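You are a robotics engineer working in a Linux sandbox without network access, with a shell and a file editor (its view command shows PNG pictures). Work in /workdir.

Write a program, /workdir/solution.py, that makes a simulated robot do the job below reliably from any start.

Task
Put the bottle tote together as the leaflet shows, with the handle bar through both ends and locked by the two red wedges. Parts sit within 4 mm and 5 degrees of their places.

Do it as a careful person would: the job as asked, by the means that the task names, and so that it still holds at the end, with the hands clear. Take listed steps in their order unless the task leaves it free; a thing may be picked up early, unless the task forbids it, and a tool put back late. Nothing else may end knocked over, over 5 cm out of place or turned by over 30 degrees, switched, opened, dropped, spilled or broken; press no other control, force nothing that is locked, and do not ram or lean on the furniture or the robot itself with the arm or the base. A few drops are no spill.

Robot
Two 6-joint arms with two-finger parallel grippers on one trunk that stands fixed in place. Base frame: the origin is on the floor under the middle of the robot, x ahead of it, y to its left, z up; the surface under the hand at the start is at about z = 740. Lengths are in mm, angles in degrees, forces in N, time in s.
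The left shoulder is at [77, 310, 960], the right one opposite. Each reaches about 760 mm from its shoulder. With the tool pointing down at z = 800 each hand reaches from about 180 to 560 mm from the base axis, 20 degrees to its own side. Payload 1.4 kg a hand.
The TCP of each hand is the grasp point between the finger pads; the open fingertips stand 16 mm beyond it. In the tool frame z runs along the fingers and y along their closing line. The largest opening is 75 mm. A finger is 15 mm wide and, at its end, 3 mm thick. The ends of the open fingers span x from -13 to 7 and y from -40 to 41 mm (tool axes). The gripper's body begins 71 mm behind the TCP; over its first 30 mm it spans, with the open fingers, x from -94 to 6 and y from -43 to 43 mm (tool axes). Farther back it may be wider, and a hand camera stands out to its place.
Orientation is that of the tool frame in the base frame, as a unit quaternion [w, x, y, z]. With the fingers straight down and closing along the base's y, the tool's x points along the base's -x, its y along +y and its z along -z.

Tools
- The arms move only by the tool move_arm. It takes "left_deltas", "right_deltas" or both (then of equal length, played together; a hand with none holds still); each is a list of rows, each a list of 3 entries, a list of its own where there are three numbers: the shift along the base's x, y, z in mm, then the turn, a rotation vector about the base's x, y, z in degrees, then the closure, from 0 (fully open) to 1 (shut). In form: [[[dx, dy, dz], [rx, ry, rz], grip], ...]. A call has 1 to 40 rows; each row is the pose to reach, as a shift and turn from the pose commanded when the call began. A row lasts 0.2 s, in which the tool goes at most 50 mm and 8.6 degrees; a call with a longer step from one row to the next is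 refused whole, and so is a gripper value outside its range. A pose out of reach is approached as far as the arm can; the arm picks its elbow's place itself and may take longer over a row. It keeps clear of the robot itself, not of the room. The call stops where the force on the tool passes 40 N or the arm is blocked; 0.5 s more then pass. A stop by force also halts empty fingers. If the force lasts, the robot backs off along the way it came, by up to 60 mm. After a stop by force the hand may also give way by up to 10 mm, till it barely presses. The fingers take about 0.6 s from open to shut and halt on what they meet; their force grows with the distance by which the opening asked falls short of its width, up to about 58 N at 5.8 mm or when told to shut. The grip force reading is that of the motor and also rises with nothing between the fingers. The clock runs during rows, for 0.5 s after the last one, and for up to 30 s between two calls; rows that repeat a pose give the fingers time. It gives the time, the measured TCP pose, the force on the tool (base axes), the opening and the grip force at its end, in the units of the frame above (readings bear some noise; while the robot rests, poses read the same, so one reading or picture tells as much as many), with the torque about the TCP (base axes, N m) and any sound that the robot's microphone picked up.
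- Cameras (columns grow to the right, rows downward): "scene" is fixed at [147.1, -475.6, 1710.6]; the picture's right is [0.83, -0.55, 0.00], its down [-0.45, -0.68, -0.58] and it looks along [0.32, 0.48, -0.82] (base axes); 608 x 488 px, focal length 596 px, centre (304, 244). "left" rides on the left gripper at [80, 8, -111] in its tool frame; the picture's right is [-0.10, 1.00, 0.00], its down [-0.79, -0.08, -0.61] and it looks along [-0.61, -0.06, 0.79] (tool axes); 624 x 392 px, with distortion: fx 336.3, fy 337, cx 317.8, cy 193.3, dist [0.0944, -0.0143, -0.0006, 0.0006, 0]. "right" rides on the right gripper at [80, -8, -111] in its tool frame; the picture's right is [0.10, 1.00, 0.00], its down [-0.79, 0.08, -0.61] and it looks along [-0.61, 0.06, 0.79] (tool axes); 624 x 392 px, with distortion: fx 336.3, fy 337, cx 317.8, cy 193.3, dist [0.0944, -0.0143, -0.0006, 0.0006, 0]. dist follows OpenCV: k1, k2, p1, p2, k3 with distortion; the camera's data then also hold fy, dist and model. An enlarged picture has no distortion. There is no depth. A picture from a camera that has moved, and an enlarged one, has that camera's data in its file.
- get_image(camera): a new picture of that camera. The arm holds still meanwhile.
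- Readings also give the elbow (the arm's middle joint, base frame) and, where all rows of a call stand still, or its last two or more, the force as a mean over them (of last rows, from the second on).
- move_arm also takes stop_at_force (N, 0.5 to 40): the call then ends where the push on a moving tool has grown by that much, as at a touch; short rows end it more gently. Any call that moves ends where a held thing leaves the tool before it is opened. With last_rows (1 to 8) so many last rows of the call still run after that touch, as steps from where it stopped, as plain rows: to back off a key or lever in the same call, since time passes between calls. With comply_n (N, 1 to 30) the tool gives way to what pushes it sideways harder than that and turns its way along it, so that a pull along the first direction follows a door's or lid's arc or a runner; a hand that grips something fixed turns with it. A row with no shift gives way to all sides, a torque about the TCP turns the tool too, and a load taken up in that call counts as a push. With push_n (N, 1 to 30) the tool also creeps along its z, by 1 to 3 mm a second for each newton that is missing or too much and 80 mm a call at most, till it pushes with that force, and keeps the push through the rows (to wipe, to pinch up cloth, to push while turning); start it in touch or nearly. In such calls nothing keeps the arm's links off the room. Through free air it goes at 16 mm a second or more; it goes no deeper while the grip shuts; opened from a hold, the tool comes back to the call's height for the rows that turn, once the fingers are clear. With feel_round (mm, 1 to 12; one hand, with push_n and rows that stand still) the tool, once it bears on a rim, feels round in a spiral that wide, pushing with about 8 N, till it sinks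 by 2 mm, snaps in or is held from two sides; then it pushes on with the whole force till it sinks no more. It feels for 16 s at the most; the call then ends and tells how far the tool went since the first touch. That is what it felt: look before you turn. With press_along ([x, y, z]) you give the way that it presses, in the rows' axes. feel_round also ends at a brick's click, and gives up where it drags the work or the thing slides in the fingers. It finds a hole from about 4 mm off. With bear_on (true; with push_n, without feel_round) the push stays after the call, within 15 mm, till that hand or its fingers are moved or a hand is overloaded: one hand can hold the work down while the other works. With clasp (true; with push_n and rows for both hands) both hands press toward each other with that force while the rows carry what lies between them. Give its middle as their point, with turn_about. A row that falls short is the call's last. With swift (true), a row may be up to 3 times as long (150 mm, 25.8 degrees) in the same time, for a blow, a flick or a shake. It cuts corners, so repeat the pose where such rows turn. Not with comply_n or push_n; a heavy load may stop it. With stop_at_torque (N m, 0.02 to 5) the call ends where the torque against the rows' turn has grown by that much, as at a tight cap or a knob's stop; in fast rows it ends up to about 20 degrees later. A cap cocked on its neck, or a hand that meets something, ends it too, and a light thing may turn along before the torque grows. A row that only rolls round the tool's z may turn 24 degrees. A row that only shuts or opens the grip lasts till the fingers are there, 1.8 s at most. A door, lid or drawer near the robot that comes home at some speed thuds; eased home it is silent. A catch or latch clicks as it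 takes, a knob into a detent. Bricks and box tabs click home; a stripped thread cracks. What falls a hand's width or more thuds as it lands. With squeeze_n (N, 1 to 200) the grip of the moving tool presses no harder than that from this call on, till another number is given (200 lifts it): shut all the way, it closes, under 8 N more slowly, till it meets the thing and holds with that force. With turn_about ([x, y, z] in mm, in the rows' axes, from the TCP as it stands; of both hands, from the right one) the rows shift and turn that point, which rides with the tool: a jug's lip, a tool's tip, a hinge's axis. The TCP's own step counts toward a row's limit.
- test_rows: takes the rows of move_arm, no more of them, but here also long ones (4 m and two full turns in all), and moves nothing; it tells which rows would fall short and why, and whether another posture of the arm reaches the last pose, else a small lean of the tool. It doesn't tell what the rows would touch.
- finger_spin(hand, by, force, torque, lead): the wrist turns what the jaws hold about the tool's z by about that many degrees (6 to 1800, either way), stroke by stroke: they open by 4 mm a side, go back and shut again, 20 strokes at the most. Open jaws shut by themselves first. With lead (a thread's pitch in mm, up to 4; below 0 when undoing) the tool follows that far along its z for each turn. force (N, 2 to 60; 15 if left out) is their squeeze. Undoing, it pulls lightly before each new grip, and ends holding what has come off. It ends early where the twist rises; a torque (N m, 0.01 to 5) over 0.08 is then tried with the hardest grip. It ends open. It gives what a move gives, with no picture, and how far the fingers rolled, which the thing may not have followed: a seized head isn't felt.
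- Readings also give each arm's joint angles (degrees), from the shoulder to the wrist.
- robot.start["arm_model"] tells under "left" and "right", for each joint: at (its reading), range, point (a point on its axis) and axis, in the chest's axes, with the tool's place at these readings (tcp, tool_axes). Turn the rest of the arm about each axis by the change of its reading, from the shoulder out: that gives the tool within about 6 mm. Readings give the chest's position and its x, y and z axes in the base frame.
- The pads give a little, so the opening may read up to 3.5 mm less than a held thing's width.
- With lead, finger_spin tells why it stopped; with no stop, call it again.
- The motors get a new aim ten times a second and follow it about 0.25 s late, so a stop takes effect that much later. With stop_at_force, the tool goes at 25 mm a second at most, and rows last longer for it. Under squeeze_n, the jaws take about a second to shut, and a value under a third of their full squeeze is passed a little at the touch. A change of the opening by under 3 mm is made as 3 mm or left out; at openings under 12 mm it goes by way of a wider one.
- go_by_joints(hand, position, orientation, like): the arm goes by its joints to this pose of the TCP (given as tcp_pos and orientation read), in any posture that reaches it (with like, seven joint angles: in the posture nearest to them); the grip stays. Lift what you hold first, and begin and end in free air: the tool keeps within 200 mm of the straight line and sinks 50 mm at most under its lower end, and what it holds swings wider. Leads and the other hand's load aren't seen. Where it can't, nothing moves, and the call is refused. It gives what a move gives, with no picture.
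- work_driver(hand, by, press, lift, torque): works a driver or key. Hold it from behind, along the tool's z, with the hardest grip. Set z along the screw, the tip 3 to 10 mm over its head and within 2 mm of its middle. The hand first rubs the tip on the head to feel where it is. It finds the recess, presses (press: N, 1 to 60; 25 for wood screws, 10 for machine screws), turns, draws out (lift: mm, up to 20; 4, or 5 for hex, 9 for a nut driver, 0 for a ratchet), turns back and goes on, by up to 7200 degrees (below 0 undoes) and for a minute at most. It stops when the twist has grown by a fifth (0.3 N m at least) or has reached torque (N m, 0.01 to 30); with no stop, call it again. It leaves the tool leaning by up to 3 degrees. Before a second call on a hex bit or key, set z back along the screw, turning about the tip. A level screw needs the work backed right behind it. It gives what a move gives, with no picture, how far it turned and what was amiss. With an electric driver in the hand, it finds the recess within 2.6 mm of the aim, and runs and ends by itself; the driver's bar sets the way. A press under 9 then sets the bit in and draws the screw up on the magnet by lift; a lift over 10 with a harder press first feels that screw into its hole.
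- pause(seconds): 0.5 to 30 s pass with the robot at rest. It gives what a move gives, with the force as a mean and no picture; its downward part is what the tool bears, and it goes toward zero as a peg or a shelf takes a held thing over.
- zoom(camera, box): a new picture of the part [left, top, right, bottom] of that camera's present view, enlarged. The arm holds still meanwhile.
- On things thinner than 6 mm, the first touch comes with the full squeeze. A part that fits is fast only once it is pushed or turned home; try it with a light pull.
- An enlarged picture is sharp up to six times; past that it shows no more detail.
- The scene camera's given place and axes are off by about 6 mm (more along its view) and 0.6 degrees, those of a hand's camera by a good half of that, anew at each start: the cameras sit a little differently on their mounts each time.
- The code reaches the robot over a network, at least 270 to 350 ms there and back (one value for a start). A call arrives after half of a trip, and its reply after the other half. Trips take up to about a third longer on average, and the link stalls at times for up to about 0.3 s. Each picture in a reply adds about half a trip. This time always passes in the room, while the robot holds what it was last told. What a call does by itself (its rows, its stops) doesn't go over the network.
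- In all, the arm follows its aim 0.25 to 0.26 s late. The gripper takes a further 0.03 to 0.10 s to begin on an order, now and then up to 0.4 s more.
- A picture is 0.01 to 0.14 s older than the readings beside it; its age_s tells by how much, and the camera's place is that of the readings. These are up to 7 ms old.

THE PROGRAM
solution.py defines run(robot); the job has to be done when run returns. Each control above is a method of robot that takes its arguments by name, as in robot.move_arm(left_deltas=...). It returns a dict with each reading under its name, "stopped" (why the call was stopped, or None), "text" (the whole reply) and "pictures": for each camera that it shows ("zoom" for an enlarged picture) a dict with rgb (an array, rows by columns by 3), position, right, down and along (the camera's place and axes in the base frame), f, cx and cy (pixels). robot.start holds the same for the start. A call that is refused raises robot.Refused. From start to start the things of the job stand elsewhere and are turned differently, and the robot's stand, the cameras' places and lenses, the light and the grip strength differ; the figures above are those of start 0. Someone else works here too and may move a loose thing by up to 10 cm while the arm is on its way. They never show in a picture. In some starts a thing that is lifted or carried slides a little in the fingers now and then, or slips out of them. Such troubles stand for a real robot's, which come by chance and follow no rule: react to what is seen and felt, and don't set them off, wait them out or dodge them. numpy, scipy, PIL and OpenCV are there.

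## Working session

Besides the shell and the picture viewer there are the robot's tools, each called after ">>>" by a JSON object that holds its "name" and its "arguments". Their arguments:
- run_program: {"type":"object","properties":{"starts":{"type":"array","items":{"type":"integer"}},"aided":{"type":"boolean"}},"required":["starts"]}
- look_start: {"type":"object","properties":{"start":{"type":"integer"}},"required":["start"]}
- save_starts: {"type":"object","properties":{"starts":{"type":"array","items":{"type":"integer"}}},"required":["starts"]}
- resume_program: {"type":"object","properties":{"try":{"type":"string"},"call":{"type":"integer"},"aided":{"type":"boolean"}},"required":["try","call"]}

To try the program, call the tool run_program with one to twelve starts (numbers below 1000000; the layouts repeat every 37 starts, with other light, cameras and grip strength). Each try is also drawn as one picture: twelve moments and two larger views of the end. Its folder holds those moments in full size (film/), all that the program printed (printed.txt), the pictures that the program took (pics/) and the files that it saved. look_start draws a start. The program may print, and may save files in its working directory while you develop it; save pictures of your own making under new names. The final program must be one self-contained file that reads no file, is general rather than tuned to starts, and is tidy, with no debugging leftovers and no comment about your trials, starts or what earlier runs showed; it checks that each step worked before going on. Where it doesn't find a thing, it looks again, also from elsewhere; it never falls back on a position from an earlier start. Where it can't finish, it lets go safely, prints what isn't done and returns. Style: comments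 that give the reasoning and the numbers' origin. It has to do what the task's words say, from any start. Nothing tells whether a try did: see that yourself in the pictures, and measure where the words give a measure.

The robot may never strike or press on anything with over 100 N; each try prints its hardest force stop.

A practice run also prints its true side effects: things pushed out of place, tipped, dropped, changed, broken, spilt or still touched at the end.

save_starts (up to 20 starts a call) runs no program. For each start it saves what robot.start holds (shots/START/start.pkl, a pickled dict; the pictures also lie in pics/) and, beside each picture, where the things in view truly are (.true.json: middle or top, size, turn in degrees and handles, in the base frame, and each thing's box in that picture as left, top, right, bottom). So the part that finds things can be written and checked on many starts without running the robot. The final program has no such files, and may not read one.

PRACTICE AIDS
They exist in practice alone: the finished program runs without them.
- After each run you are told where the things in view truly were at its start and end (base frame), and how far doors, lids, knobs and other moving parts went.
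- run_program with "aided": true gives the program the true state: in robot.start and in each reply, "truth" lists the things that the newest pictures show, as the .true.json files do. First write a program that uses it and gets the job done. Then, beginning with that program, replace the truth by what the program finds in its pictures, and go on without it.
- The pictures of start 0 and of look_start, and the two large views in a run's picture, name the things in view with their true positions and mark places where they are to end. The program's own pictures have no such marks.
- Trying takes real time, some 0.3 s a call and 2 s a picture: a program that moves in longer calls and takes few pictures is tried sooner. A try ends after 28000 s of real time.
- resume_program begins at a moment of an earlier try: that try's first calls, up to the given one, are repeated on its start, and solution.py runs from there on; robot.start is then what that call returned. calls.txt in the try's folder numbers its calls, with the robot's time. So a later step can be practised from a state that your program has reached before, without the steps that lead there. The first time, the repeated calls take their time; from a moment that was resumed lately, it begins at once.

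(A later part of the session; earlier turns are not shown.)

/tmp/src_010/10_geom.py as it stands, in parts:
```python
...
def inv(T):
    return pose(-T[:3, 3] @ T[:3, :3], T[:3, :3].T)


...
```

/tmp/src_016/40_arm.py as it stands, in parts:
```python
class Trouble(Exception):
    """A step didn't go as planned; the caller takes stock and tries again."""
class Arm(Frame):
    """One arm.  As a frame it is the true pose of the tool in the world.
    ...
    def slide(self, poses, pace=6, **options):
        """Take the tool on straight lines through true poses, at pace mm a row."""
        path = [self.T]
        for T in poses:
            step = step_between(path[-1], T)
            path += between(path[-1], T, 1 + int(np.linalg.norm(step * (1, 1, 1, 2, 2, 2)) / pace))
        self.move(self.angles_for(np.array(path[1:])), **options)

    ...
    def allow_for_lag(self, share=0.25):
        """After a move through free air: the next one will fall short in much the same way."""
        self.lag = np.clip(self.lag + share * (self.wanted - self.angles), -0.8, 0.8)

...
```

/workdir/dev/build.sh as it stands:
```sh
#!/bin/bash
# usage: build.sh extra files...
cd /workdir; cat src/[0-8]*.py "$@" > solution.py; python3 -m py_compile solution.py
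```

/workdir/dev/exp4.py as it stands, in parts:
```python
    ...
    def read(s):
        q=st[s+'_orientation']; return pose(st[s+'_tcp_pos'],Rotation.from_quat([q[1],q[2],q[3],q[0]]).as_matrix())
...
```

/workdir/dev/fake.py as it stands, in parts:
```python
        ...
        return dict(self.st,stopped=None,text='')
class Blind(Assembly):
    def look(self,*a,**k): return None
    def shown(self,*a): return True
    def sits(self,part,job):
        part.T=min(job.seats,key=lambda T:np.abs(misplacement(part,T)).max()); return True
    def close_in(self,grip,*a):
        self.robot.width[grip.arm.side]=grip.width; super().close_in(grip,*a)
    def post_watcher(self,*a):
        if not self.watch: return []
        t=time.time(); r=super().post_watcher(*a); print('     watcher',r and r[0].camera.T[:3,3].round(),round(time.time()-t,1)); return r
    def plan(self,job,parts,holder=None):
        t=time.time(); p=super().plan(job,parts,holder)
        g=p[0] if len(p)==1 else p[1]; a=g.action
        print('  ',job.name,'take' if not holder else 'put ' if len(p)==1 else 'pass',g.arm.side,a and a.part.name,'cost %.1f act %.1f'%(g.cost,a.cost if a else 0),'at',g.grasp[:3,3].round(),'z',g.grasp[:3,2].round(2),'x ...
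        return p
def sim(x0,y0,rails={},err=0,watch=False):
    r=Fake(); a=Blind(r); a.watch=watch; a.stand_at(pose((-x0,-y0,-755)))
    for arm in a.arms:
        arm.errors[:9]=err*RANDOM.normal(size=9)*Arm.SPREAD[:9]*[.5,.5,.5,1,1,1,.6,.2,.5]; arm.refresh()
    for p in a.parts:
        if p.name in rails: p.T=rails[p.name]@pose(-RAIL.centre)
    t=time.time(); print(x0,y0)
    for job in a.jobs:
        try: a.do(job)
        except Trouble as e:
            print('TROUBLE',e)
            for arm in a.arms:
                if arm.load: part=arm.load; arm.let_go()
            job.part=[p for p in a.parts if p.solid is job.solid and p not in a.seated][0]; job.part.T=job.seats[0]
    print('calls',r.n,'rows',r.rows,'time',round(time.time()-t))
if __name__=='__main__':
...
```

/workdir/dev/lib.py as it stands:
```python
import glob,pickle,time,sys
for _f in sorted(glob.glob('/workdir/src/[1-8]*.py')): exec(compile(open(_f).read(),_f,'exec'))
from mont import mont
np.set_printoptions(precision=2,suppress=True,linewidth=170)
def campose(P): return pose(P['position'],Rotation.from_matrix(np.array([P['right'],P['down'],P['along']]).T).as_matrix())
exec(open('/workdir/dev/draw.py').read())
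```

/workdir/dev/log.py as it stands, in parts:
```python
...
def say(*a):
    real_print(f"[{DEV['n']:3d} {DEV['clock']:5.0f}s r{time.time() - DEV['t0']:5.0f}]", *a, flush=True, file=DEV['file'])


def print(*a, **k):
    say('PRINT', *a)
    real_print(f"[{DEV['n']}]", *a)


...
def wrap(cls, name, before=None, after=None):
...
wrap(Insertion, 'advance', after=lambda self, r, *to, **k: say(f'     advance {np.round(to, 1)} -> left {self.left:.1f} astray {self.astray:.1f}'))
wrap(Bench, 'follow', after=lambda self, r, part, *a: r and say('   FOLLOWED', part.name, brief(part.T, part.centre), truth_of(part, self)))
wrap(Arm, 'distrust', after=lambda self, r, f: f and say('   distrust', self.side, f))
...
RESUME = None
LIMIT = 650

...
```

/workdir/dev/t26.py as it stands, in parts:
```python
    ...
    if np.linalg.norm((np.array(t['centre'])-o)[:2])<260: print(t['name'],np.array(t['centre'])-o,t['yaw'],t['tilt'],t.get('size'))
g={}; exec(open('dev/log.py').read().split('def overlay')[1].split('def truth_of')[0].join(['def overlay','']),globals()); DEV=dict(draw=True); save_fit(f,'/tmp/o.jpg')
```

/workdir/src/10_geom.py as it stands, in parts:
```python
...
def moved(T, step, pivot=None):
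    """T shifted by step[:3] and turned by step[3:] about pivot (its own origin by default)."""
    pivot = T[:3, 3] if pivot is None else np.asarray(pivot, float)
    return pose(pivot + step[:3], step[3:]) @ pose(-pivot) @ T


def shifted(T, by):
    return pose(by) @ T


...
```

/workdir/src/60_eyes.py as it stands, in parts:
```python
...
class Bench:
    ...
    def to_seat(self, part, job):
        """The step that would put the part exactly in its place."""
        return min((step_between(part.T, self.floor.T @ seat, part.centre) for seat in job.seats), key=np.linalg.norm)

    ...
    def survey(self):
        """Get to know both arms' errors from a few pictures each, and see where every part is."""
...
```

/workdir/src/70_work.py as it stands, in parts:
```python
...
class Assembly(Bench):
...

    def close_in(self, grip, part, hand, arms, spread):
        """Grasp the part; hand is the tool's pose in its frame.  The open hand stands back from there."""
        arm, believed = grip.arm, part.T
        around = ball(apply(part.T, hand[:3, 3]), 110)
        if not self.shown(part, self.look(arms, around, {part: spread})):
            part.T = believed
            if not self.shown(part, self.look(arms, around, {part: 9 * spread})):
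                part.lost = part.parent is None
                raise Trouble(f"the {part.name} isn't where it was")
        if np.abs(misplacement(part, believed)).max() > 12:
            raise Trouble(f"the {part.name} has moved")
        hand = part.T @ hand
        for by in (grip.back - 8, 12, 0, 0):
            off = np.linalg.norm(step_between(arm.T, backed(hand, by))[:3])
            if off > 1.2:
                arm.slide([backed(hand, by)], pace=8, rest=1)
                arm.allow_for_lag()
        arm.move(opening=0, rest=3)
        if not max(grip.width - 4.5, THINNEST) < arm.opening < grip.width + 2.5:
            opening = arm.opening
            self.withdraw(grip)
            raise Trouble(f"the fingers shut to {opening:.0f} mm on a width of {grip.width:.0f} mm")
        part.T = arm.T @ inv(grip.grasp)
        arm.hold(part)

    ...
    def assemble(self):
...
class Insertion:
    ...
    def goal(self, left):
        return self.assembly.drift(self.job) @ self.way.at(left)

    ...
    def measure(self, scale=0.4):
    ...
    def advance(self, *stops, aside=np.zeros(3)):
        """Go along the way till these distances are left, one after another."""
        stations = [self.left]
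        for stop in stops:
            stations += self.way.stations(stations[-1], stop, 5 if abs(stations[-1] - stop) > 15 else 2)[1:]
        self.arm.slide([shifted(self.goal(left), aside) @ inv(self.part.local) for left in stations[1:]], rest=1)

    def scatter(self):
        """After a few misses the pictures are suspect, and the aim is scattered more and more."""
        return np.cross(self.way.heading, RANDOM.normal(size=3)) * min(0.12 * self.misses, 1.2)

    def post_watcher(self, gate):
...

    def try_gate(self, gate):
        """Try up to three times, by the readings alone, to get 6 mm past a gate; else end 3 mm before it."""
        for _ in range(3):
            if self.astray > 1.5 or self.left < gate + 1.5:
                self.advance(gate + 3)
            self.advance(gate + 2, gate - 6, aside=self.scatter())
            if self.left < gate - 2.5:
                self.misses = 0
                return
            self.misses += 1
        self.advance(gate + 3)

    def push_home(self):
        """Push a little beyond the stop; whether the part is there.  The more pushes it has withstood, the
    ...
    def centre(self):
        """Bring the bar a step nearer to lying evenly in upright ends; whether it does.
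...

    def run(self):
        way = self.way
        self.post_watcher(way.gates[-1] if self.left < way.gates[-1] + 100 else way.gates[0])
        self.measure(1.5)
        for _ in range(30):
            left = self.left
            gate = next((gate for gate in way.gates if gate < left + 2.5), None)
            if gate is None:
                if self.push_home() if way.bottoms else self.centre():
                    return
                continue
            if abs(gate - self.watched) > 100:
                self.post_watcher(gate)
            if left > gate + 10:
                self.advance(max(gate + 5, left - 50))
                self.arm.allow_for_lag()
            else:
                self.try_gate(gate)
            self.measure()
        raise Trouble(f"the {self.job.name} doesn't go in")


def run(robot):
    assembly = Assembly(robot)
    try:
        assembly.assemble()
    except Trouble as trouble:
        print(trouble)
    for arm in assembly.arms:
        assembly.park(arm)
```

```bash
cd /workdir && python3 - <<'EOF'
p='src/70_work.py'; s=open(p).read()
s=s.replace('''            if self.left < gate - 2.5:
                self.misses = 0
                return
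            self.misses += 1
        self.advance(gate + 3)
''','''            if self.left < gate - 2.5:
                return
            self.misses += 1
        self.advance(gate + 3)
''')
i=s.index('    def run(self):\n        way = self.way'); j=s.index('def run(robot):')
s=s[:i]+'''    def run(self):
        way, stage = self.way, None
        self.post_watcher(way.gates[-1] if self.left < way.gates[-1] + 100 else way.gates[0])
        self.measure(1.5)
        for _ in range(30):
            left = self.left
            gate = next((gate for gate in way.gates if gate < left + 2.5), None)
            self.misses, stage = self.misses if gate == stage else 0, gate
            if gate is None:
                if self.push_home() if way.bottoms else self.centre():
                    return
                continue
            if abs(gate - self.watched) > 100:
                self.post_watcher(gate)
            if left > gate + 10:
                self.advance(max(gate + 5, left - 50))
                self.arm.allow_for_lag()
            else:
                self.try_gate(gate)
            self.measure()
        raise Trouble(f"the {self.job.name} doesn't go in")


'''+s[j:]
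open(p,'w').write(s)
p='dev/fake.py'; s=open(p).read()
i=s.index('    def look('); j=s.index('    def close_in')
s=s[:i]+'''    def survey(self): pass
    def look(self,arms,around=None,sought=None):
        for part in sought or {}:
            for job in self.jobs:
                if job.solid is part.solid and part.parent is None and np.linalg.norm(self.to_seat(part,job))<25:
                    part.T=moved(part.T,self.to_seat(part,job),part.centre)
    def shown(self,*a): return True
'''+s[j:]
i=s.index('    for job in a.jobs:\n        try'); j=s.index("    print('calls'")
s=s[:i]+'''    try: a.assemble()
    except Trouble as e: print('TROUBLE',e)
'''+s[j:]
open(p,'w').write(s)
EOF
export OMP_NUM_THREADS=1 OPENBLAS_NUM_THREADS=1; (timeout 560 python3 dev/fake.py 475 0 w > /tmp/a.txt 2>&1 & timeout 560 python3 dev/fake.py 525 100 w > /tmp/b.txt 2>&1; wait); cat /tmp/a.txt /tmp/b.txt | cut -c1-150
```

```text
475 0
   end take left far end cost 2.1 act 0.0 at [-19.   0. 150.] z [ 0.87  0.   -0.5 ] x [-0.5  0.  -0.9] open 34 t 0.6
   end put  left far end cost 2.1 act 0.0 at [-19.   0. 150.] z [ 0.87 -0.   -0.5 ] x [-0.5  0.  -0.9] open 29 t 0.1
     watcher [  87. -243.  332.] 0.6
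   end take left near end cost 2.0 act 0.0 at [  4.   0. 182.] z [ 0.77  0.   -0.64] x [-0.6  0.  -0.8] open 34 t 0.2
   end put  left near end cost 1.9 act 0.0 at [  4.  -0. 182.] z [ 0.77 -0.   -0.64] x [-0.6  0.  -0.8] open 29 t 0.1
     watcher [-182. -219.  254.] 0.3
   long divider take right long divider cost 2.8 act 0.0 at [43.  0. 81.] z [ 0.  0. -1.] x [ 1. -0.  0.] open 30 t 1.9
   long divider put  right long divider cost 3.7 act 0.5 at [43.  0. 81.] z [ 0. -0. -1.] x [1. 0. 0.] open 25 t 0.6
     watcher [-237.  196.  306.] 0.3
   short divider take left short divider cost 1.9 act 0.0 at [-28.   0.  58.] z [ 0.64  0.   -0.77] x [-0.8  0.  -0.6] open 30 t 0.3
   short divider put  left short divider cost 1.9 act 0.0 at [-28.   0.  58.] z [ 0.64 -0.   -0.77] x [-0.8  0.  -0.6] open 25 t 0.1
     watcher [  42. -226.  407.] 0.4
   rail take right rail 2 cost 2.7 act 0.0 at [-15.   0.  42.] z [-0.64 -0.   -0.77] x [ 0.8  0.  -0.6] open 32 t 2.1
   rail put  right rail 2 cost 6.3 act 3.0 at [-15.  -0.  42.] z [-0.64  0.   -0.77] x [ 0.8  0.  -0.6] open 27 t 0.5
     watcher [-294.    0.  262.] 0.7
   rail take right rail 1 cost 2.3 act 0.0 at [-16.   0.  45.] z [-0.5  -0.   -0.87] x [ 0.9  0.  -0.5] open 32 t 2.3
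   rail put  right rail 1 cost 1.7 act 0.0 at [-16.   0.  45.] z [-0.5  -0.   -0.87] x [ 0.9 -0.  -0.5] open 27 t 0.8
     watcher [-250.  313.  259.] 1.2
   handle bar take right bar cost 9.2 act 4.0 at [115.   0.  20.] z [-0.17 -0.   -0.98] x [-1.   0.   0.2] open 42 t 18.7
   handle bar put  right bar cost 5.5 act 0.0 at [115.  -0.  20.] z [-0.17  0.   -0.98] x [-1.   0.   0.2] open 37 t 1.1
     watcher [-341.  -29.  341.] 0.5
     watcher [-177.  -17.  319.] 2.1
   wedge take left wedge 2 cost 2.1 act 0.0 at [-2.  0. 66.] z [ 0.94  0.   -0.34] x [-0.3  0.  -0.9] open 34 t 0.7
   wedge put  left wedge 2 cost 1.4 act 0.0 at [-2.  0. 66.] z [ 0.94  0.   -0.34] x [-0.3 -0.  -0.9] open 29 t 0.1
     watcher [-226. -294.  273.] 0.4
   wedge take left wedge 1 cost 1.7 act 0.0 at [-3.  0. 67.] z [ 0.64  0.   -0.77] x [-0.8  0.  -0.6] open 34 t 0.4
   wedge put  left wedge 1 cost 1.8 act 0.0 at [-3. -0. 67.] z [ 0.64 -0.   -0.77] x [-0.8  0.  -0.6] open 29 t 0.1
     watcher [-147. -148.  270.] 0.7
calls 170 rows 1685 time 43
525 100
   end take left near end cost 1.8 act 0.0 at [-19.   0. 107.] z [ 0.94  0.   -0.34] x [-0.3  0.  -0.9] open 34 t 0.5
   end put  left near end cost 1.8 act 0.0 at [-19.  -0. 107.] z [ 0.94  0.   -0.34] x [-0.3 -0.  -0.9] open 29 t 0.1
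     watcher [-302. -345.  170.] 0.5
   end take left far end cost 1.8 act 0.0 at [-19.   0. 107.] z [ 0.94  0.   -0.34] x [-0.3  0.  -0.9] open 34 t 0.1
   end put  left far end cost 1.9 act 0.0 at [-19.  -0. 107.] z [ 0.94  0.   -0.34] x [-0.3  0.  -0.9] open 29 t 0.1
     watcher [-182. -220.  254.] 0.4
the end doesn't go in
   end put  left far end cost 1.9 act 0.0 at [-19.  -0. 107.] z [ 0.94  0.   -0.34] x [-0.3  0.  -0.9] open 29 t 0.1
     watcher [-302. -158.  168.] 0.4
the end doesn't go in
   end put  left far end cost 1.9 act 0.0 at [-19.  -0. 107.] z [ 0.94  0.   -0.34] x [-0.3  0.  -0.9] open 29 t 0.1
     watcher [-149. -161.  146.] 0.6
the end doesn't go in
   end put  left far end cost 1.9 act 0.0 at [-19.  -0. 107.] z [ 0.94  0.   -0.34] x [-0.3  0.  -0.9] open 29 t 0.1
     watcher [-196. -245.  167.] 0.4
the end doesn't go in
   end put  left far end cost 1.9 act 0.0 at [-19.  -0. 107.] z [ 0.94  0.   -0.34] x [-0.3  0.  -0.9] open 29 t 0.1
     watcher [-302. -158.  168.] 0.4
the end doesn't go in
   end put  left far end cost 1.9 act 0.0 at [-19.  -0. 107.] z [ 0.94  0.   -0.34] x [-0.3  0.  -0.9] open 29 t 0.1
     watcher [-182. -220.  254.] 0.4
the end doesn't go in
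   end put  left far end cost 1.9 act 0.0 at [-19.  -0. 107.] z [ 0.94  0.   -0.34] x [-0.3  0.  -0.9] open 29 t 0.1
     watcher [-196. -245.  167.] 0.3
the end doesn't go in
   end put  left far end cost 1.9 act 0.0 at [-19.  -0. 107.] z [ 0.94  0.   -0.34] x [-0.3  0.  -0.9] open 29 t 0.1
     watcher [-182. -219.  254.] 0.3
the end doesn't go in
   end put  left far end cost 1.9 act 0.0 at [-19.  -0. 107.] z [ 0.94  0.   -0.34] x [-0.3  0.  -0.9] open 29 t 0.1
     watcher [-196. -245.  167.] 0.3
the end doesn't go in
   end put  left far end cost 1.9 act 0.0 at [-19.  -0. 107.] z [ 0.94  0.   -0.34] x [-0.3  0.  -0.9] open 29 t 0.1
     watcher [-197. -245.  168.] 0.3
the end doesn't go in
   end put  left far end cost 1.9 act 0.0 at [-19.  -0. 107.] z [ 0.94  0.   -0.34] x [-0.3  0.  -0.9] open 29 t 0.1
     watcher [-197. -244.  168.] 0.4
the end doesn't go in
   end put  left far end cost 1.9 act 0.0 at [-19.  -0. 107.] z [ 0.94  0.   -0.34] x [-0.3  0.  -0.9] open 29 t 0.1
     watcher [-302. -158.  168.] 0.3
the end doesn't go in
   end put  left far end cost 1.9 act 0.0 at [-19.  -0. 107.] z [ 0.94  0.   -0.34] x [-0.3  0.  -0.9] open 29 t 0.1
     watcher [-197. -244.  168.] 0.3
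the end doesn't go in
TROUBLE the end couldn't be put in
calls 469 rows 2945 time 10
```

```bash
cd /workdir && python3 - <<'EOF'
p='src/70_work.py'; s=open(p).read()
s=s.replace('''            self.advance(gate + 2, gate - 6, aside=self.scatter())
''','''            if self.mates:
                self.advance(gate + 2, gate - 6, aside=self.scatter())
            else:
                self.circle(gate)
''')
s=s.replace('''    def try_gate(self, gate):''','''    def circle(self, gate):
        """The floor stands firm in its frame, so a part may bear on it lightly and circle till it drops in."""
        share = np.linspace(0, 1, 34)
        radius = min(1.5 + 0.25 * self.misses, 3) * np.sin(np.pi * share)
        asides = radius[:, None] * np.c_[np.cos(25 * share), np.sin(25 * share), 0 * share]
        lefts = gate + np.interp(share, (0, 0.12, 0.85, 1), (2, -2, -4, -6))
        self.arm.slide([shifted(self.goal(left), aside) @ inv(self.part.local) for left, aside in zip(lefts, asides)], rest=1)

    def try_gate(self, gate):''')
open(p,'w').write(s)
p='dev/fake.py'; s=open(p).read()
s=s.replace("class Blind(","Arm.GIVE=Arm.FRICTION=np.zeros(6)\nclass Blind(")
open(p,'w').write(s)
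p='dev/log.py'; s=open(p).read()
s=s.replace("wrap(Bench, 'follow'","wrap(Insertion, 'circle', after=lambda self, r, g: say(f'     advance circle -> left {self.left:.1f} astray {self.astray:.1f}'))\nwrap(Bench, 'follow'")
s=s.replace("LIMIT = 650","LIMIT = 900")
open(p,'w').write(s)
EOF
export OMP_NUM_THREADS=1 OPENBLAS_NUM_THREADS=1; (timeout 560 python3 dev/fake.py 475 100 w > /tmp/a.txt 2>&1 & timeout 560 python3 dev/fake.py 525 100 w > /tmp/b.txt 2>&1; wait); cat /tmp/a.txt /tmp/b.txt | grep -v watcher | awk '{$1=$1};1' | cut -c1-60 | paste - - ; dev/build.sh dev/log.py
```

```text
475 100	end take left near end cost 1.9 act 0.0 at [-19. 0. 107.] z 
end put left near end cost 1.8 act 0.0 at [-19. 0. 107.] z [	end take left far end cost 2.0 act 0.0 at [ 4. 0. 182.] z [ 
end put left far end cost 1.9 act 0.0 at [ 4. -0. 182.] z [ 	long divider take right long divider cost 3.4 act 0.0 at [44
long divider put right long divider cost 10.6 act 6.0 at [44	short divider take left short divider cost 1.8 act 0.0 at [2
short divider put left short divider cost 2.0 act 0.0 at [29	rail take left rail 1 cost 3.2 act 0.0 at [25. 0. 44.] z [ 0
rail put left rail 1 cost 2.9 act 0.0 at [25. 0. 44.] z [ 0.	rail take right rail 2 cost 2.2 act 0.0 at [-16. 0. 45.] z [
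rail put right rail 2 cost 1.9 act 0.0 at [-16. 0. 45.] z [-	handle bar take right bar cost 8.3 act 3.0 at [119. 0. 20.] 
handle bar put right bar cost 5.6 act 0.0 at [119. 0. 20.] z	wedge take left wedge 2 cost 2.0 act 0.0 at [-2. 0. 66.] z [
wedge put left wedge 2 cost 1.4 act 0.0 at [-2. 0. 66.] z [ 	wedge take left wedge 1 cost 1.6 act 0.0 at [-3. 0. 67.] z [
wedge put left wedge 1 cost 1.8 act 0.0 at [-3. 0. 67.] z [ 	calls 153 rows 1718 time 48
525 100	end take left near end cost 1.8 act 0.0 at [-19. 0. 107.] z 
end put left near end cost 1.8 act 0.0 at [-19. 0. 107.] z [	end take left far end cost 1.8 act 0.0 at [-19. 0. 107.] z [
end put left far end cost 1.9 act 0.0 at [-19. 0. 107.] z [ 	long divider take right long divider cost 4.9 act 0.0 at [92
long divider pass left long divider cost 4.0 act 0.5 at [-43	long divider put left long divider cost 3.6 act 0.5 at [-43.
short divider take left short divider cost 1.8 act 0.0 at [-	short divider put left short divider cost 1.9 act 0.0 at [-2
rail take right rail 1 cost 5.6 act 0.0 at [120. 0. 33.] z [	rail put right rail 1 cost 8.3 act 1.0 at [120. 0. 33.] z [-
rail take right rail 2 cost 2.6 act 0.0 at [-25. 0. 44.] z [	rail put right rail 2 cost 3.1 act 0.0 at [-25. -0. 44.] z [
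handle bar take right bar cost 12.4 act 2.0 at [126. -0. 11.	handle bar put right bar cost 6.0 act 0.0 at [126. -0. 11.] 
wedge take left wedge 1 cost 1.9 act 0.0 at [-2. 0. 66.] z [	wedge put left wedge 1 cost 1.3 act 0.0 at [-2. -0. 66.] z [
wedge take left wedge 2 cost 1.6 act 0.0 at [-3. 0. 67.] z [	wedge put left wedge 2 cost 1.8 act 0.0 at [-3. -0. 67.] z [
calls 165 rows 1889 time 55	
```

>>> {"name": "run_program", "arguments": {"starts": [1,3,4,6,7,9,10,11,13,15,17,18], "aided": true}}

```text
start 1: the program ran to its end; ended at 1796 s after 901 calls; force stops 0; side effects: wj rail is still touched; picture: runs/017_start1/film.png
truly, at the start (base frame, mm): tote end middle [460.0, 320.0, 849.0], turned 0.0 degrees; tote end middle [460.0, 255.0, 849.0], turned 0.0 degrees; long divider middle [505.0, -280.0, 793.0], turned -90.0 degrees; short divider middle [450.0, 190.0, 789.0], turned 0.0 degrees; side rail middle [337.0, -307.0, 745.0], turned 92.0 degrees; side rail middle [450.0, -280.0, 775.0], turned -90.0 degrees; handle bar middle [640.0, -280.0, 778.0], turned -90.0 degrees; tusk wedge middle [405.0, 385.0, 790.0], turned 0.0 degrees; tusk wedge middle [475.0, 385.0, 790.0], turned 0.0 degrees; tote floor middle [475.0, 0.0, 764.0], turned -90.0 degrees; tote board middle [520.0, 0.0, 764.0], turned -90.0 degrees
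truly, at the end (base frame, mm): tote end middle [477.0, 94.0, 859.0], turned -1.0 degrees; tote end middle [474.0, -94.0, 859.0], turned -1.0 degrees; long divider middle [475.0, -1.0, 803.0], turned -91.0 degrees; short divider middle [475.0, 0.0, 807.0], turned -1.0 degrees; side rail middle [337.0, -307.0, 745.0], turned 92.0 degrees; side rail middle [543.0, 0.0, 889.0], turned -91.0 degrees; handle bar middle [640.0, -280.0, 778.0], turned -90.0 degrees; tusk wedge middle [405.0, 385.0, 790.0], turned 0.0 degrees; tusk wedge middle [475.0, 385.0, 790.0], turned 0.0 degrees; tote board middle [520.0, 0.0, 764.0], turned -90.0 degrees; tote floor middle [475.0, 0.0, 764.0], turned -91.0 degrees; tote leaflet middle [786.0, 88.0, 873.0], turned -93.0 degrees
[203] the part slipped out of the fingers
[561] the rail doesn't go in
[720] the rail can't be made out in the hand
[897] the rail can't be made out in the hand
901 ~~~~~^^^^^^^^^^^^
  File "solution.py", line 1519, in picture
    picture = self.robot.get_image(camera=camera.name)["pictures"][camera.name]
              ~~~~~~~~~~~~~~~~~~~~^^^^^^^^^^^^^^^^^^^^
  File "solution.py", line 2145, in call
    raise RuntimeError('call limit')
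RuntimeError: call limit

start 3: the program ran to its end; ended at 1012 s after 514 calls; force stops 0; side effects: none; picture: runs/017_start3/film.png
truly, at the start (base frame, mm): tote end middle [510.0, 370.0, 849.0], turned 0.0 degrees; tote end middle [510.0, 305.0, 849.0], turned 0.0 degrees; long divider middle [555.0, -230.0, 793.0], turned -90.0 degrees; short divider middle [500.0, 240.0, 789.0], turned 0.0 degrees; side rail middle [445.0, -230.0, 775.0], turned -90.0 degrees; side rail middle [621.0, -221.0, 775.0], turned -91.0 degrees; handle bar middle [690.0, -230.0, 778.0], turned -90.0 degrees; tusk wedge middle [455.0, 435.0, 790.0], turned 0.0 degrees; tusk wedge middle [525.0, 435.0, 790.0], turned 0.0 degrees
truly, at the end (base frame, mm): tote end middle [526.0, -44.0, 859.0], turned 0.0 degrees; tote end middle [526.0, 143.0, 859.0], turned 0.0 degrees; long divider middle [526.0, 50.0, 803.0], turned -90.0 degrees; short divider middle [526.0, 50.0, 807.0], turned 0.0 degrees; side rail middle [594.0, 50.0, 833.0], turned -90.0 degrees; side rail middle [458.0, 50.0, 833.0], turned -90.0 degrees; handle bar middle [527.0, 49.0, 926.0], turned -90.0 degrees; tusk wedge middle [527.0, -58.0, 939.0], turned -1.0 degrees; tusk wedge middle [527.0, 156.0, 939.0], turned -1.0 degrees

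start 4: the program ran to its end; ended at 1074 s after 555 calls; force stops 0; side effects: none; picture: runs/017_start4/film.png
truly, at the start (base frame, mm): tote end middle [460.0, 320.0, 849.0], turned 0.0 degrees; tote end middle [460.0, 255.0, 849.0], turned 0.0 degrees; long divider middle [505.0, -280.0, 793.0], turned -90.0 degrees; short divider middle [450.0, 190.0, 789.0], turned 0.0 degrees; side rail middle [395.0, -280.0, 775.0], turned -90.0 degrees; side rail middle [566.0, -301.0, 775.0], turned 110.0 degrees; handle bar middle [640.0, -280.0, 778.0], turned -90.0 degrees; tusk wedge middle [405.0, 385.0, 790.0], turned 0.0 degrees; tusk wedge middle [475.0, 385.0, 790.0], turned 0.0 degrees
truly, at the end (base frame, mm): tote end middle [476.0, 94.0, 859.0], turned 0.0 degrees; tote end middle [475.0, -94.0, 859.0], turned 0.0 degrees; long divider middle [475.0, 1.0, 803.0], turned -90.0 degrees; short divider middle [475.0, 0.0, 807.0], turned 0.0 degrees; side rail middle [407.0, 0.0, 833.0], turned -90.0 degrees; side rail middle [544.0, 0.0, 833.0], turned -90.0 degrees; handle bar middle [476.0, 0.0, 926.0], turned -90.0 degrees; tusk wedge middle [477.0, 106.0, 939.0], turned 0.0 degrees; tusk wedge middle [475.0, -107.0, 939.0], turned -1.0 degrees
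[111] the part slipped out of the fingers
[136] the long divider can't be made out in the hand
[148] the long divider can't be made out in the hand
[158] the long divider can't be made out in the hand
[170] the long divider can't be made out in the hand

start 6: the program ran to its end; ended at 892 s after 413 calls; force stops 0; side effects: none; picture: runs/017_start6/film.png
truly, at the start (base frame, mm): tote end middle [460.0, 320.0, 849.0], turned 0.0 degrees; tote end middle [460.0, 255.0, 849.0], turned 0.0 degrees; long divider middle [505.0, -280.0, 793.0], turned -90.0 degrees; short divider middle [450.0, 190.0, 789.0], turned 0.0 degrees; side rail middle [395.0, -280.0, 775.0], turned -90.0 degrees; side rail middle [573.0, -263.0, 775.0], turned 104.0 degrees; handle bar middle [640.0, -280.0, 778.0], turned -90.0 degrees; tusk wedge middle [405.0, 385.0, 790.0], turned 0.0 degrees; tusk wedge middle [475.0, 385.0, 790.0], turned 0.0 degrees; tote floor middle [475.0, 0.0, 764.0], turned -90.0 degrees; tote board middle [520.0, 0.0, 764.0], turned -90.0 degrees
truly, at the end (base frame, mm): tote end middle [475.0, 94.0, 859.0], turned 0.0 degrees; tote end middle [476.0, -95.0, 859.0], turned 0.0 degrees; long divider middle [476.0, 0.0, 803.0], turned -90.0 degrees; short divider middle [476.0, 0.0, 807.0], turned 0.0 degrees; side rail middle [544.0, 0.0, 833.0], turned -90.0 degrees; side rail middle [408.0, -1.0, 833.0], turned -90.0 degrees; handle bar middle [476.0, -1.0, 926.0], turned -90.0 degrees; tusk wedge middle [477.0, -108.0, 939.0], turned -1.0 degrees; tusk wedge middle [537.0, 247.0, 761.0], turned 42.0 degrees
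[373] the part slipped out of the fingers
[411] there is no grasp that gets the wedge to its place
[411] there is no grasp that gets the wedge to its place
[411] there is no grasp that gets the wedge to its place
[411] there is no grasp that gets the wedge to its place
[411] there is no grasp that gets the wedge to its place
[411] there is no grasp that gets the wedge to its place
[411] there is no grasp that gets the wedge to its place
[411] there is no grasp that gets the wedge to its place
[411] there is no grasp that gets the wedge to its place
[411] there is no grasp that gets the wedge to its place
[411] there is no grasp that gets the wedge to its place
[411] there is no grasp that gets the wedge to its place
[411] there is no grasp that gets the wedge to its place
[411] there is no grasp that gets the wedge to its place
[411] the wedge couldn't be put in

start 7: the program ran to its end; ended at 812 s after 416 calls; force stops 0; side effects: none; picture: runs/017_start7/film.png
truly, at the start (base frame, mm): tote end middle [460.0, 320.0, 849.0], turned 0.0 degrees; tote end middle [460.0, 255.0, 849.0], turned 0.0 degrees; long divider middle [505.0, -280.0, 793.0], turned -90.0 degrees; short divider middle [450.0, 190.0, 789.0], turned 0.0 degrees; side rail middle [395.0, -280.0, 775.0], turned -90.0 degrees; side rail middle [450.0, -280.0, 775.0], turned -90.0 degrees; handle bar middle [640.0, -280.0, 778.0], turned -90.0 degrees; tusk wedge middle [405.0, 385.0, 790.0], turned 0.0 degrees; tusk wedge middle [475.0, 385.0, 790.0], turned 0.0 degrees
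truly, at the end (base frame, mm): tote end middle [476.0, 93.0, 859.0], turned 0.0 degrees; tote end middle [475.0, -94.0, 859.0], turned 0.0 degrees; long divider middle [475.0, 0.0, 803.0], turned -90.0 degrees; short divider middle [475.0, 0.0, 807.0], turned 0.0 degrees; side rail middle [407.0, 0.0, 833.0], turned -90.0 degrees; side rail middle [543.0, 0.0, 833.0], turned -90.0 degrees; handle bar middle [475.0, -2.0, 926.0], turned -90.0 degrees; tusk wedge middle [476.0, 105.0, 939.0], turned 0.0 degrees; tusk wedge middle [475.0, -109.0, 939.0], turned -1.0 degrees

start 9: the program ran to its end; ended at 759 s after 317 calls; force stops 0; side effects: none; picture: runs/017_start9/film.png
truly, at the start (base frame, mm): tote end middle [510.0, 320.0, 849.0], turned 0.0 degrees; tote end middle [510.0, 255.0, 849.0], turned 0.0 degrees; long divider middle [555.0, -280.0, 793.0], turned -90.0 degrees; short divider middle [500.0, 190.0, 789.0], turned 0.0 degrees; side rail middle [445.0, -280.0, 775.0], turned -90.0 degrees; side rail middle [633.0, -317.0, 775.0], turned 104.0 degrees; handle bar middle [690.0, -280.0, 778.0], turned -90.0 degrees; tusk wedge middle [455.0, 385.0, 790.0], turned 0.0 degrees; tusk wedge middle [525.0, 385.0, 790.0], turned 0.0 degrees
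truly, at the end (base frame, mm): tote end middle [526.0, 94.0, 859.0], turned 0.0 degrees; tote end middle [525.0, -94.0, 859.0], turned 0.0 degrees; long divider middle [526.0, 0.0, 803.0], turned -90.0 degrees; short divider middle [526.0, 0.0, 807.0], turned 0.0 degrees; side rail middle [593.0, 0.0, 833.0], turned -90.0 degrees; side rail middle [457.0, -1.0, 833.0], turned -90.0 degrees; handle bar middle [312.0, 241.0, 751.0], turned 70.0 degrees; tusk wedge middle [455.0, 385.0, 790.0], turned 0.0 degrees; tusk wedge middle [525.0, 385.0, 790.0], turned 0.0 degrees
[309] the part slipped out of the fingers
[316] there is no grasp that gets the handle bar to its place
[316] there is no grasp that gets the handle bar to its place
[316] there is no grasp that gets the handle bar to its place
[316] there is no grasp that gets the handle bar to its place
[316] there is no grasp that gets the handle bar to its place
[316] there is no grasp that gets the handle bar to its place
[316] there is no grasp that gets the handle bar to its place
[316] there is no grasp that gets the handle bar to its place
[316] there is no grasp that gets the handle bar to its place
[316] there is no grasp that gets the handle bar to its place
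[316] there is no grasp that gets the handle bar to its place
[316] there is no grasp that gets the handle bar to its place
[316] the handle bar couldn't be put in

start 10: the program ran to its end; ended at 928 s after 452 calls; force stops 0; side effects: none; picture: runs/017_start10/film.png
truly, at the start (base frame, mm): tote end middle [460.0, 370.0, 849.0], turned 0.0 degrees; tote end middle [460.0, 305.0, 849.0], turned 0.0 degrees; long divider middle [505.0, -230.0, 793.0], turned -90.0 degrees; short divider middle [450.0, 240.0, 789.0], turned 0.0 degrees; side rail middle [395.0, -230.0, 775.0], turned -90.0 degrees; side rail middle [569.0, -223.0, 775.0], turned 100.0 degrees; handle bar middle [640.0, -230.0, 778.0], turned -90.0 degrees; tusk wedge middle [405.0, 435.0, 790.0], turned 0.0 degrees; tusk wedge middle [475.0, 435.0, 790.0], turned 0.0 degrees
truly, at the end (base frame, mm): tote end middle [475.0, -44.0, 859.0], turned 0.0 degrees; tote end middle [476.0, 144.0, 859.0], turned 0.0 degrees; long divider middle [476.0, 50.0, 803.0], turned -90.0 degrees; short divider middle [476.0, 50.0, 807.0], turned 0.0 degrees; side rail middle [544.0, 49.0, 833.0], turned -90.0 degrees; side rail middle [408.0, 50.0, 833.0], turned 90.0 degrees; handle bar middle [476.0, 50.0, 926.0], turned -90.0 degrees; tusk wedge middle [477.0, 156.0, 939.0], turned 0.0 degrees; tusk wedge middle [476.0, -57.0, 939.0], turned -1.0 degrees
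[239] the rail can't be made out in the hand

start 11: the program ran to its end; ended at 870 s after 424 calls; force stops 0; side effects: none; picture: runs/017_start11/film.png
truly, at the start (base frame, mm): tote end middle [460.0, 320.0, 849.0], turned 0.0 degrees; tote end middle [460.0, 255.0, 849.0], turned 0.0 degrees; long divider middle [505.0, -280.0, 793.0], turned -90.0 degrees; short divider middle [450.0, 190.0, 789.0], turned 0.0 degrees; side rail middle [360.0, -183.0, 774.0], turned 160.0 degrees; side rail middle [594.0, -339.0, 775.0], turned 82.0 degrees; handle bar middle [640.0, -280.0, 778.0], turned -90.0 degrees; tusk wedge middle [405.0, 385.0, 790.0], turned 0.0 degrees; tusk wedge middle [475.0, 385.0, 790.0], turned 0.0 degrees
truly, at the end (base frame, mm): tote end middle [476.0, 94.0, 859.0], turned 0.0 degrees; tote end middle [475.0, -94.0, 859.0], turned 0.0 degrees; long divider middle [476.0, 1.0, 803.0], turned -90.0 degrees; short divider middle [475.0, 1.0, 807.0], turned 0.0 degrees; side rail middle [544.0, 0.0, 833.0], turned -90.0 degrees; side rail middle [408.0, 0.0, 833.0], turned 90.0 degrees; handle bar middle [476.0, 0.0, 926.0], turned -90.0 degrees; tusk wedge middle [476.0, 106.0, 939.0], turned 0.0 degrees; tusk wedge middle [476.0, -107.0, 939.0], turned -1.0 degrees

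start 13: the program ran to its end; ended at 972 s after 425 calls; force stops 0; side effects: none; picture: runs/017_start13/film.png
truly, at the start (base frame, mm): tote end middle [460.0, 420.0, 849.0], turned 0.0 degrees; tote end middle [460.0, 355.0, 849.0], turned 0.0 degrees; long divider middle [505.0, -180.0, 793.0], turned -90.0 degrees; short divider middle [450.0, 290.0, 789.0], turned 0.0 degrees; side rail middle [395.0, -215.0, 775.0], turned 90.0 degrees; side rail middle [450.0, -180.0, 775.0], turned -90.0 degrees; handle bar middle [640.0, -180.0, 778.0], turned -90.0 degrees; tusk wedge middle [405.0, 485.0, 790.0], turned 0.0 degrees; tusk wedge middle [475.0, 485.0, 790.0], turned 0.0 degrees; tote floor middle [475.0, 100.0, 764.0], turned -90.0 degrees; tote board middle [520.0, 100.0, 764.0], turned -90.0 degrees
truly, at the end (base frame, mm): tote end middle [476.0, 6.0, 859.0], turned -180.0 degrees; tote end middle [475.0, 194.0, 859.0], turned 0.0 degrees; long divider middle [475.0, 101.0, 803.0], turned -90.0 degrees; short divider middle [474.0, 101.0, 807.0], turned 0.0 degrees; side rail middle [621.0, 45.0, 760.0], turned 85.0 degrees; side rail middle [543.0, 100.0, 833.0], turned -90.0 degrees; handle bar middle [641.0, -180.0, 778.0], turned -92.0 degrees; tusk wedge middle [405.0, 485.0, 790.0], turned 0.0 degrees; tusk wedge middle [475.0, 485.0, 790.0], turned 0.0 degrees
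[337] the near end isn't where it was
[423] there is no grasp that gets the rail to its place
[423] there is no grasp that gets the rail to its place
[423] there is no grasp that gets the rail to its place
[423] there is no grasp that gets the rail to its place
[423] there is no grasp that gets the rail to its place
[423] there is no grasp that gets the rail to its place
[423] there is no grasp that gets the rail to its place
[423] there is no grasp that gets the rail to its place
[423] there is no grasp that gets the rail to its place
[423] there is no grasp that gets the rail to its place
[423] there is no grasp that gets the rail to its place
[423] there is no grasp that gets the rail to its place
[423] there is no grasp that gets the rail to its place
[423] there is no grasp that gets the rail to its place
[423] the rail couldn't be put in

start 15: the program ran to its end; ended at 1015 s after 391 calls; force stops 0; side effects: none; picture: runs/017_start15/film.png
truly, at the start (base frame, mm): tote end middle [460.0, 320.0, 849.0], turned 0.0 degrees; tote end middle [460.0, 255.0, 849.0], turned 0.0 degrees; long divider middle [505.0, -280.0, 793.0], turned -90.0 degrees; short divider middle [450.0, 190.0, 789.0], turned 0.0 degrees; side rail middle [485.0, -148.0, 775.0], turned -7.0 degrees; side rail middle [566.0, -305.0, 775.0], turned 84.0 degrees; handle bar middle [640.0, -280.0, 778.0], turned -90.0 degrees; tusk wedge middle [405.0, 385.0, 790.0], turned 0.0 degrees; tusk wedge middle [475.0, 385.0, 790.0], turned 0.0 degrees
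truly, at the end (base frame, mm): tote end middle [475.0, 94.0, 859.0], turned -1.0 degrees; tote end middle [475.0, -94.0, 859.0], turned 0.0 degrees; long divider middle [475.0, 0.0, 803.0], turned -90.0 degrees; short divider middle [475.0, -1.0, 807.0], turned 0.0 degrees; side rail middle [543.0, -1.0, 833.0], turned -90.0 degrees; side rail middle [565.0, -303.0, 760.0], turned 82.0 degrees; handle bar middle [640.0, -280.0, 778.0], turned -90.0 degrees; tusk wedge middle [405.0, 385.0, 790.0], turned 0.0 degrees; tusk wedge middle [475.0, 385.0, 790.0], turned 0.0 degrees
[245] the fingers shut to 0 mm on a width of 10 mm
[248] the rail 2 isn't where it was
[264] the fingers shut to 0 mm on a width of 10 mm
[276] the fingers shut to 0 mm on a width of 10 mm
[287] the fingers shut to 0 mm on a width of 10 mm
[299] the fingers shut to 0 mm on a width of 10 mm
[311] the fingers shut to 0 mm on a width of 10 mm
[322] the fingers shut to 0 mm on a width of 10 mm
[333] the fingers shut to 0 mm on a width of 10 mm
[345] the fingers shut to 0 mm on a width of 10 mm
[356] the fingers shut to 0 mm on a width of 10 mm
[368] the fingers shut to 0 mm on a width of 10 mm
[379] the fingers shut to 0 mm on a width of 10 mm
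[390] the fingers shut to 0 mm on a width of 10 mm
[390] the rail couldn't be put in

start 17: the program ran to its end; ended at 1541 s after 901 calls; force stops 0; side effects: none; picture: runs/017_start17/film.png
truly, at the start (base frame, mm): tote end middle [460.0, 320.0, 849.0], turned 0.0 degrees; tote end middle [460.0, 255.0, 849.0], turned 0.0 degrees; long divider middle [505.0, -280.0, 793.0], turned -90.0 degrees; short divider middle [450.0, 190.0, 789.0], turned 0.0 degrees; side rail middle [425.0, -345.0, 775.0], turned -90.0 degrees; side rail middle [450.0, -280.0, 775.0], turned -90.0 degrees; handle bar middle [640.0, -280.0, 778.0], turned -90.0 degrees; tusk wedge middle [405.0, 385.0, 790.0], turned 0.0 degrees; tusk wedge middle [475.0, 385.0, 790.0], turned 0.0 degrees
truly, at the end (base frame, mm): tote end middle [476.0, 94.0, 859.0], turned 0.0 degrees; tote end middle [476.0, -94.0, 859.0], turned 0.0 degrees; long divider middle [475.0, 1.0, 803.0], turned -90.0 degrees; short divider middle [475.0, 1.0, 807.0], turned 0.0 degrees; side rail middle [544.0, 0.0, 833.0], turned 90.0 degrees; side rail middle [408.0, 0.0, 833.0], turned 90.0 degrees; handle bar middle [640.0, -280.0, 778.0], turned -90.0 degrees; tusk wedge middle [405.0, 385.0, 790.0], turned 0.0 degrees; tusk wedge middle [475.0, 385.0, 790.0], turned 0.0 degrees; yellow scrap pan middle [740.0, -270.0, 754.0], turned -90.0 degrees; tote floor middle [476.0, 0.0, 764.0], turned -90.0 degrees; tote board middle [520.0, 0.0, 764.0], turned -90.0 degrees
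[183] the right arm can't reach there
[445] the rail doesn't go in
[763] the rail doesn't go in
901 ~~~~~^^^^^^^^^^^^
  File "solution.py", line 1519, in picture
    picture = self.robot.get_image(camera=camera.name)["pictures"][camera.name]
              ~~~~~~~~~~~~~~~~~~~~^^^^^^^^^^^^^^^^^^^^
  File "solution.py", line 2145, in call
    raise RuntimeError('call limit')
RuntimeError: call limit

start 18: the program ran to its end; ended at 758 s after 376 calls; force stops 0; side effects: wj rail is still touched; picture: runs/017_start18/film.png
truly, at the start (base frame, mm): tote end middle [510.0, 420.0, 849.0], turned 0.0 degrees; tote end middle [510.0, 355.0, 849.0], turned 0.0 degrees; long divider middle [555.0, -180.0, 793.0], turned -90.0 degrees; short divider middle [500.0, 290.0, 789.0], turned 0.0 degrees; side rail middle [421.0, -216.0, 775.0], turned 105.0 degrees; side rail middle [500.0, -180.0, 775.0], turned -90.0 degrees; handle bar middle [690.0, -180.0, 778.0], turned -90.0 degrees; tusk wedge middle [455.0, 485.0, 790.0], turned 0.0 degrees; tusk wedge middle [525.0, 485.0, 790.0], turned 0.0 degrees; tote floor middle [525.0, 100.0, 764.0], turned -90.0 degrees; tote board middle [570.0, 100.0, 764.0], turned -90.0 degrees
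truly, at the end (base frame, mm): tote end middle [526.0, 6.0, 859.0], turned 0.0 degrees; tote end middle [526.0, 193.0, 859.0], turned 0.0 degrees; long divider middle [526.0, 100.0, 803.0], turned -90.0 degrees; short divider middle [526.0, 100.0, 807.0], turned 0.0 degrees; side rail middle [592.0, 73.0, 883.0], turned 90.0 degrees; side rail middle [500.0, -180.0, 775.0], turned -90.0 degrees; handle bar middle [690.0, -180.0, 778.0], turned -90.0 degrees; tusk wedge middle [455.0, 485.0, 790.0], turned 0.0 degrees; tusk wedge middle [525.0, 485.0, 790.0], turned 0.0 degrees; tote floor middle [526.0, 99.0, 764.0], turned -90.0 degrees; tote board middle [570.0, 100.0, 764.0], turned -90.0 degrees; tote leaflet middle [829.0, 266.0, 873.0], turned -91.0 degrees; yellow scrap pan middle [790.0, -170.0, 754.0], turned -90.0 degrees
[375] the rail doesn't go in
[375] there is no grasp that gets the rail to its place
[375] there is no grasp that gets the rail to its place
[375] there is no grasp that gets the rail to its place
[375] there is no grasp that gets the rail to its place
[375] there is no grasp that gets the rail to its place
[375] there is no grasp that gets the rail to its place
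[375] there is no grasp that gets the rail to its place
[375] there is no grasp that gets the rail to its place
[375] there is no grasp that gets the rail to its place
[375] there is no grasp that gets the rail to its place
[375] there is no grasp that gets the rail to its place
[375] there is no grasp that gets the rail to its place
[375] the rail couldn't be put in
```

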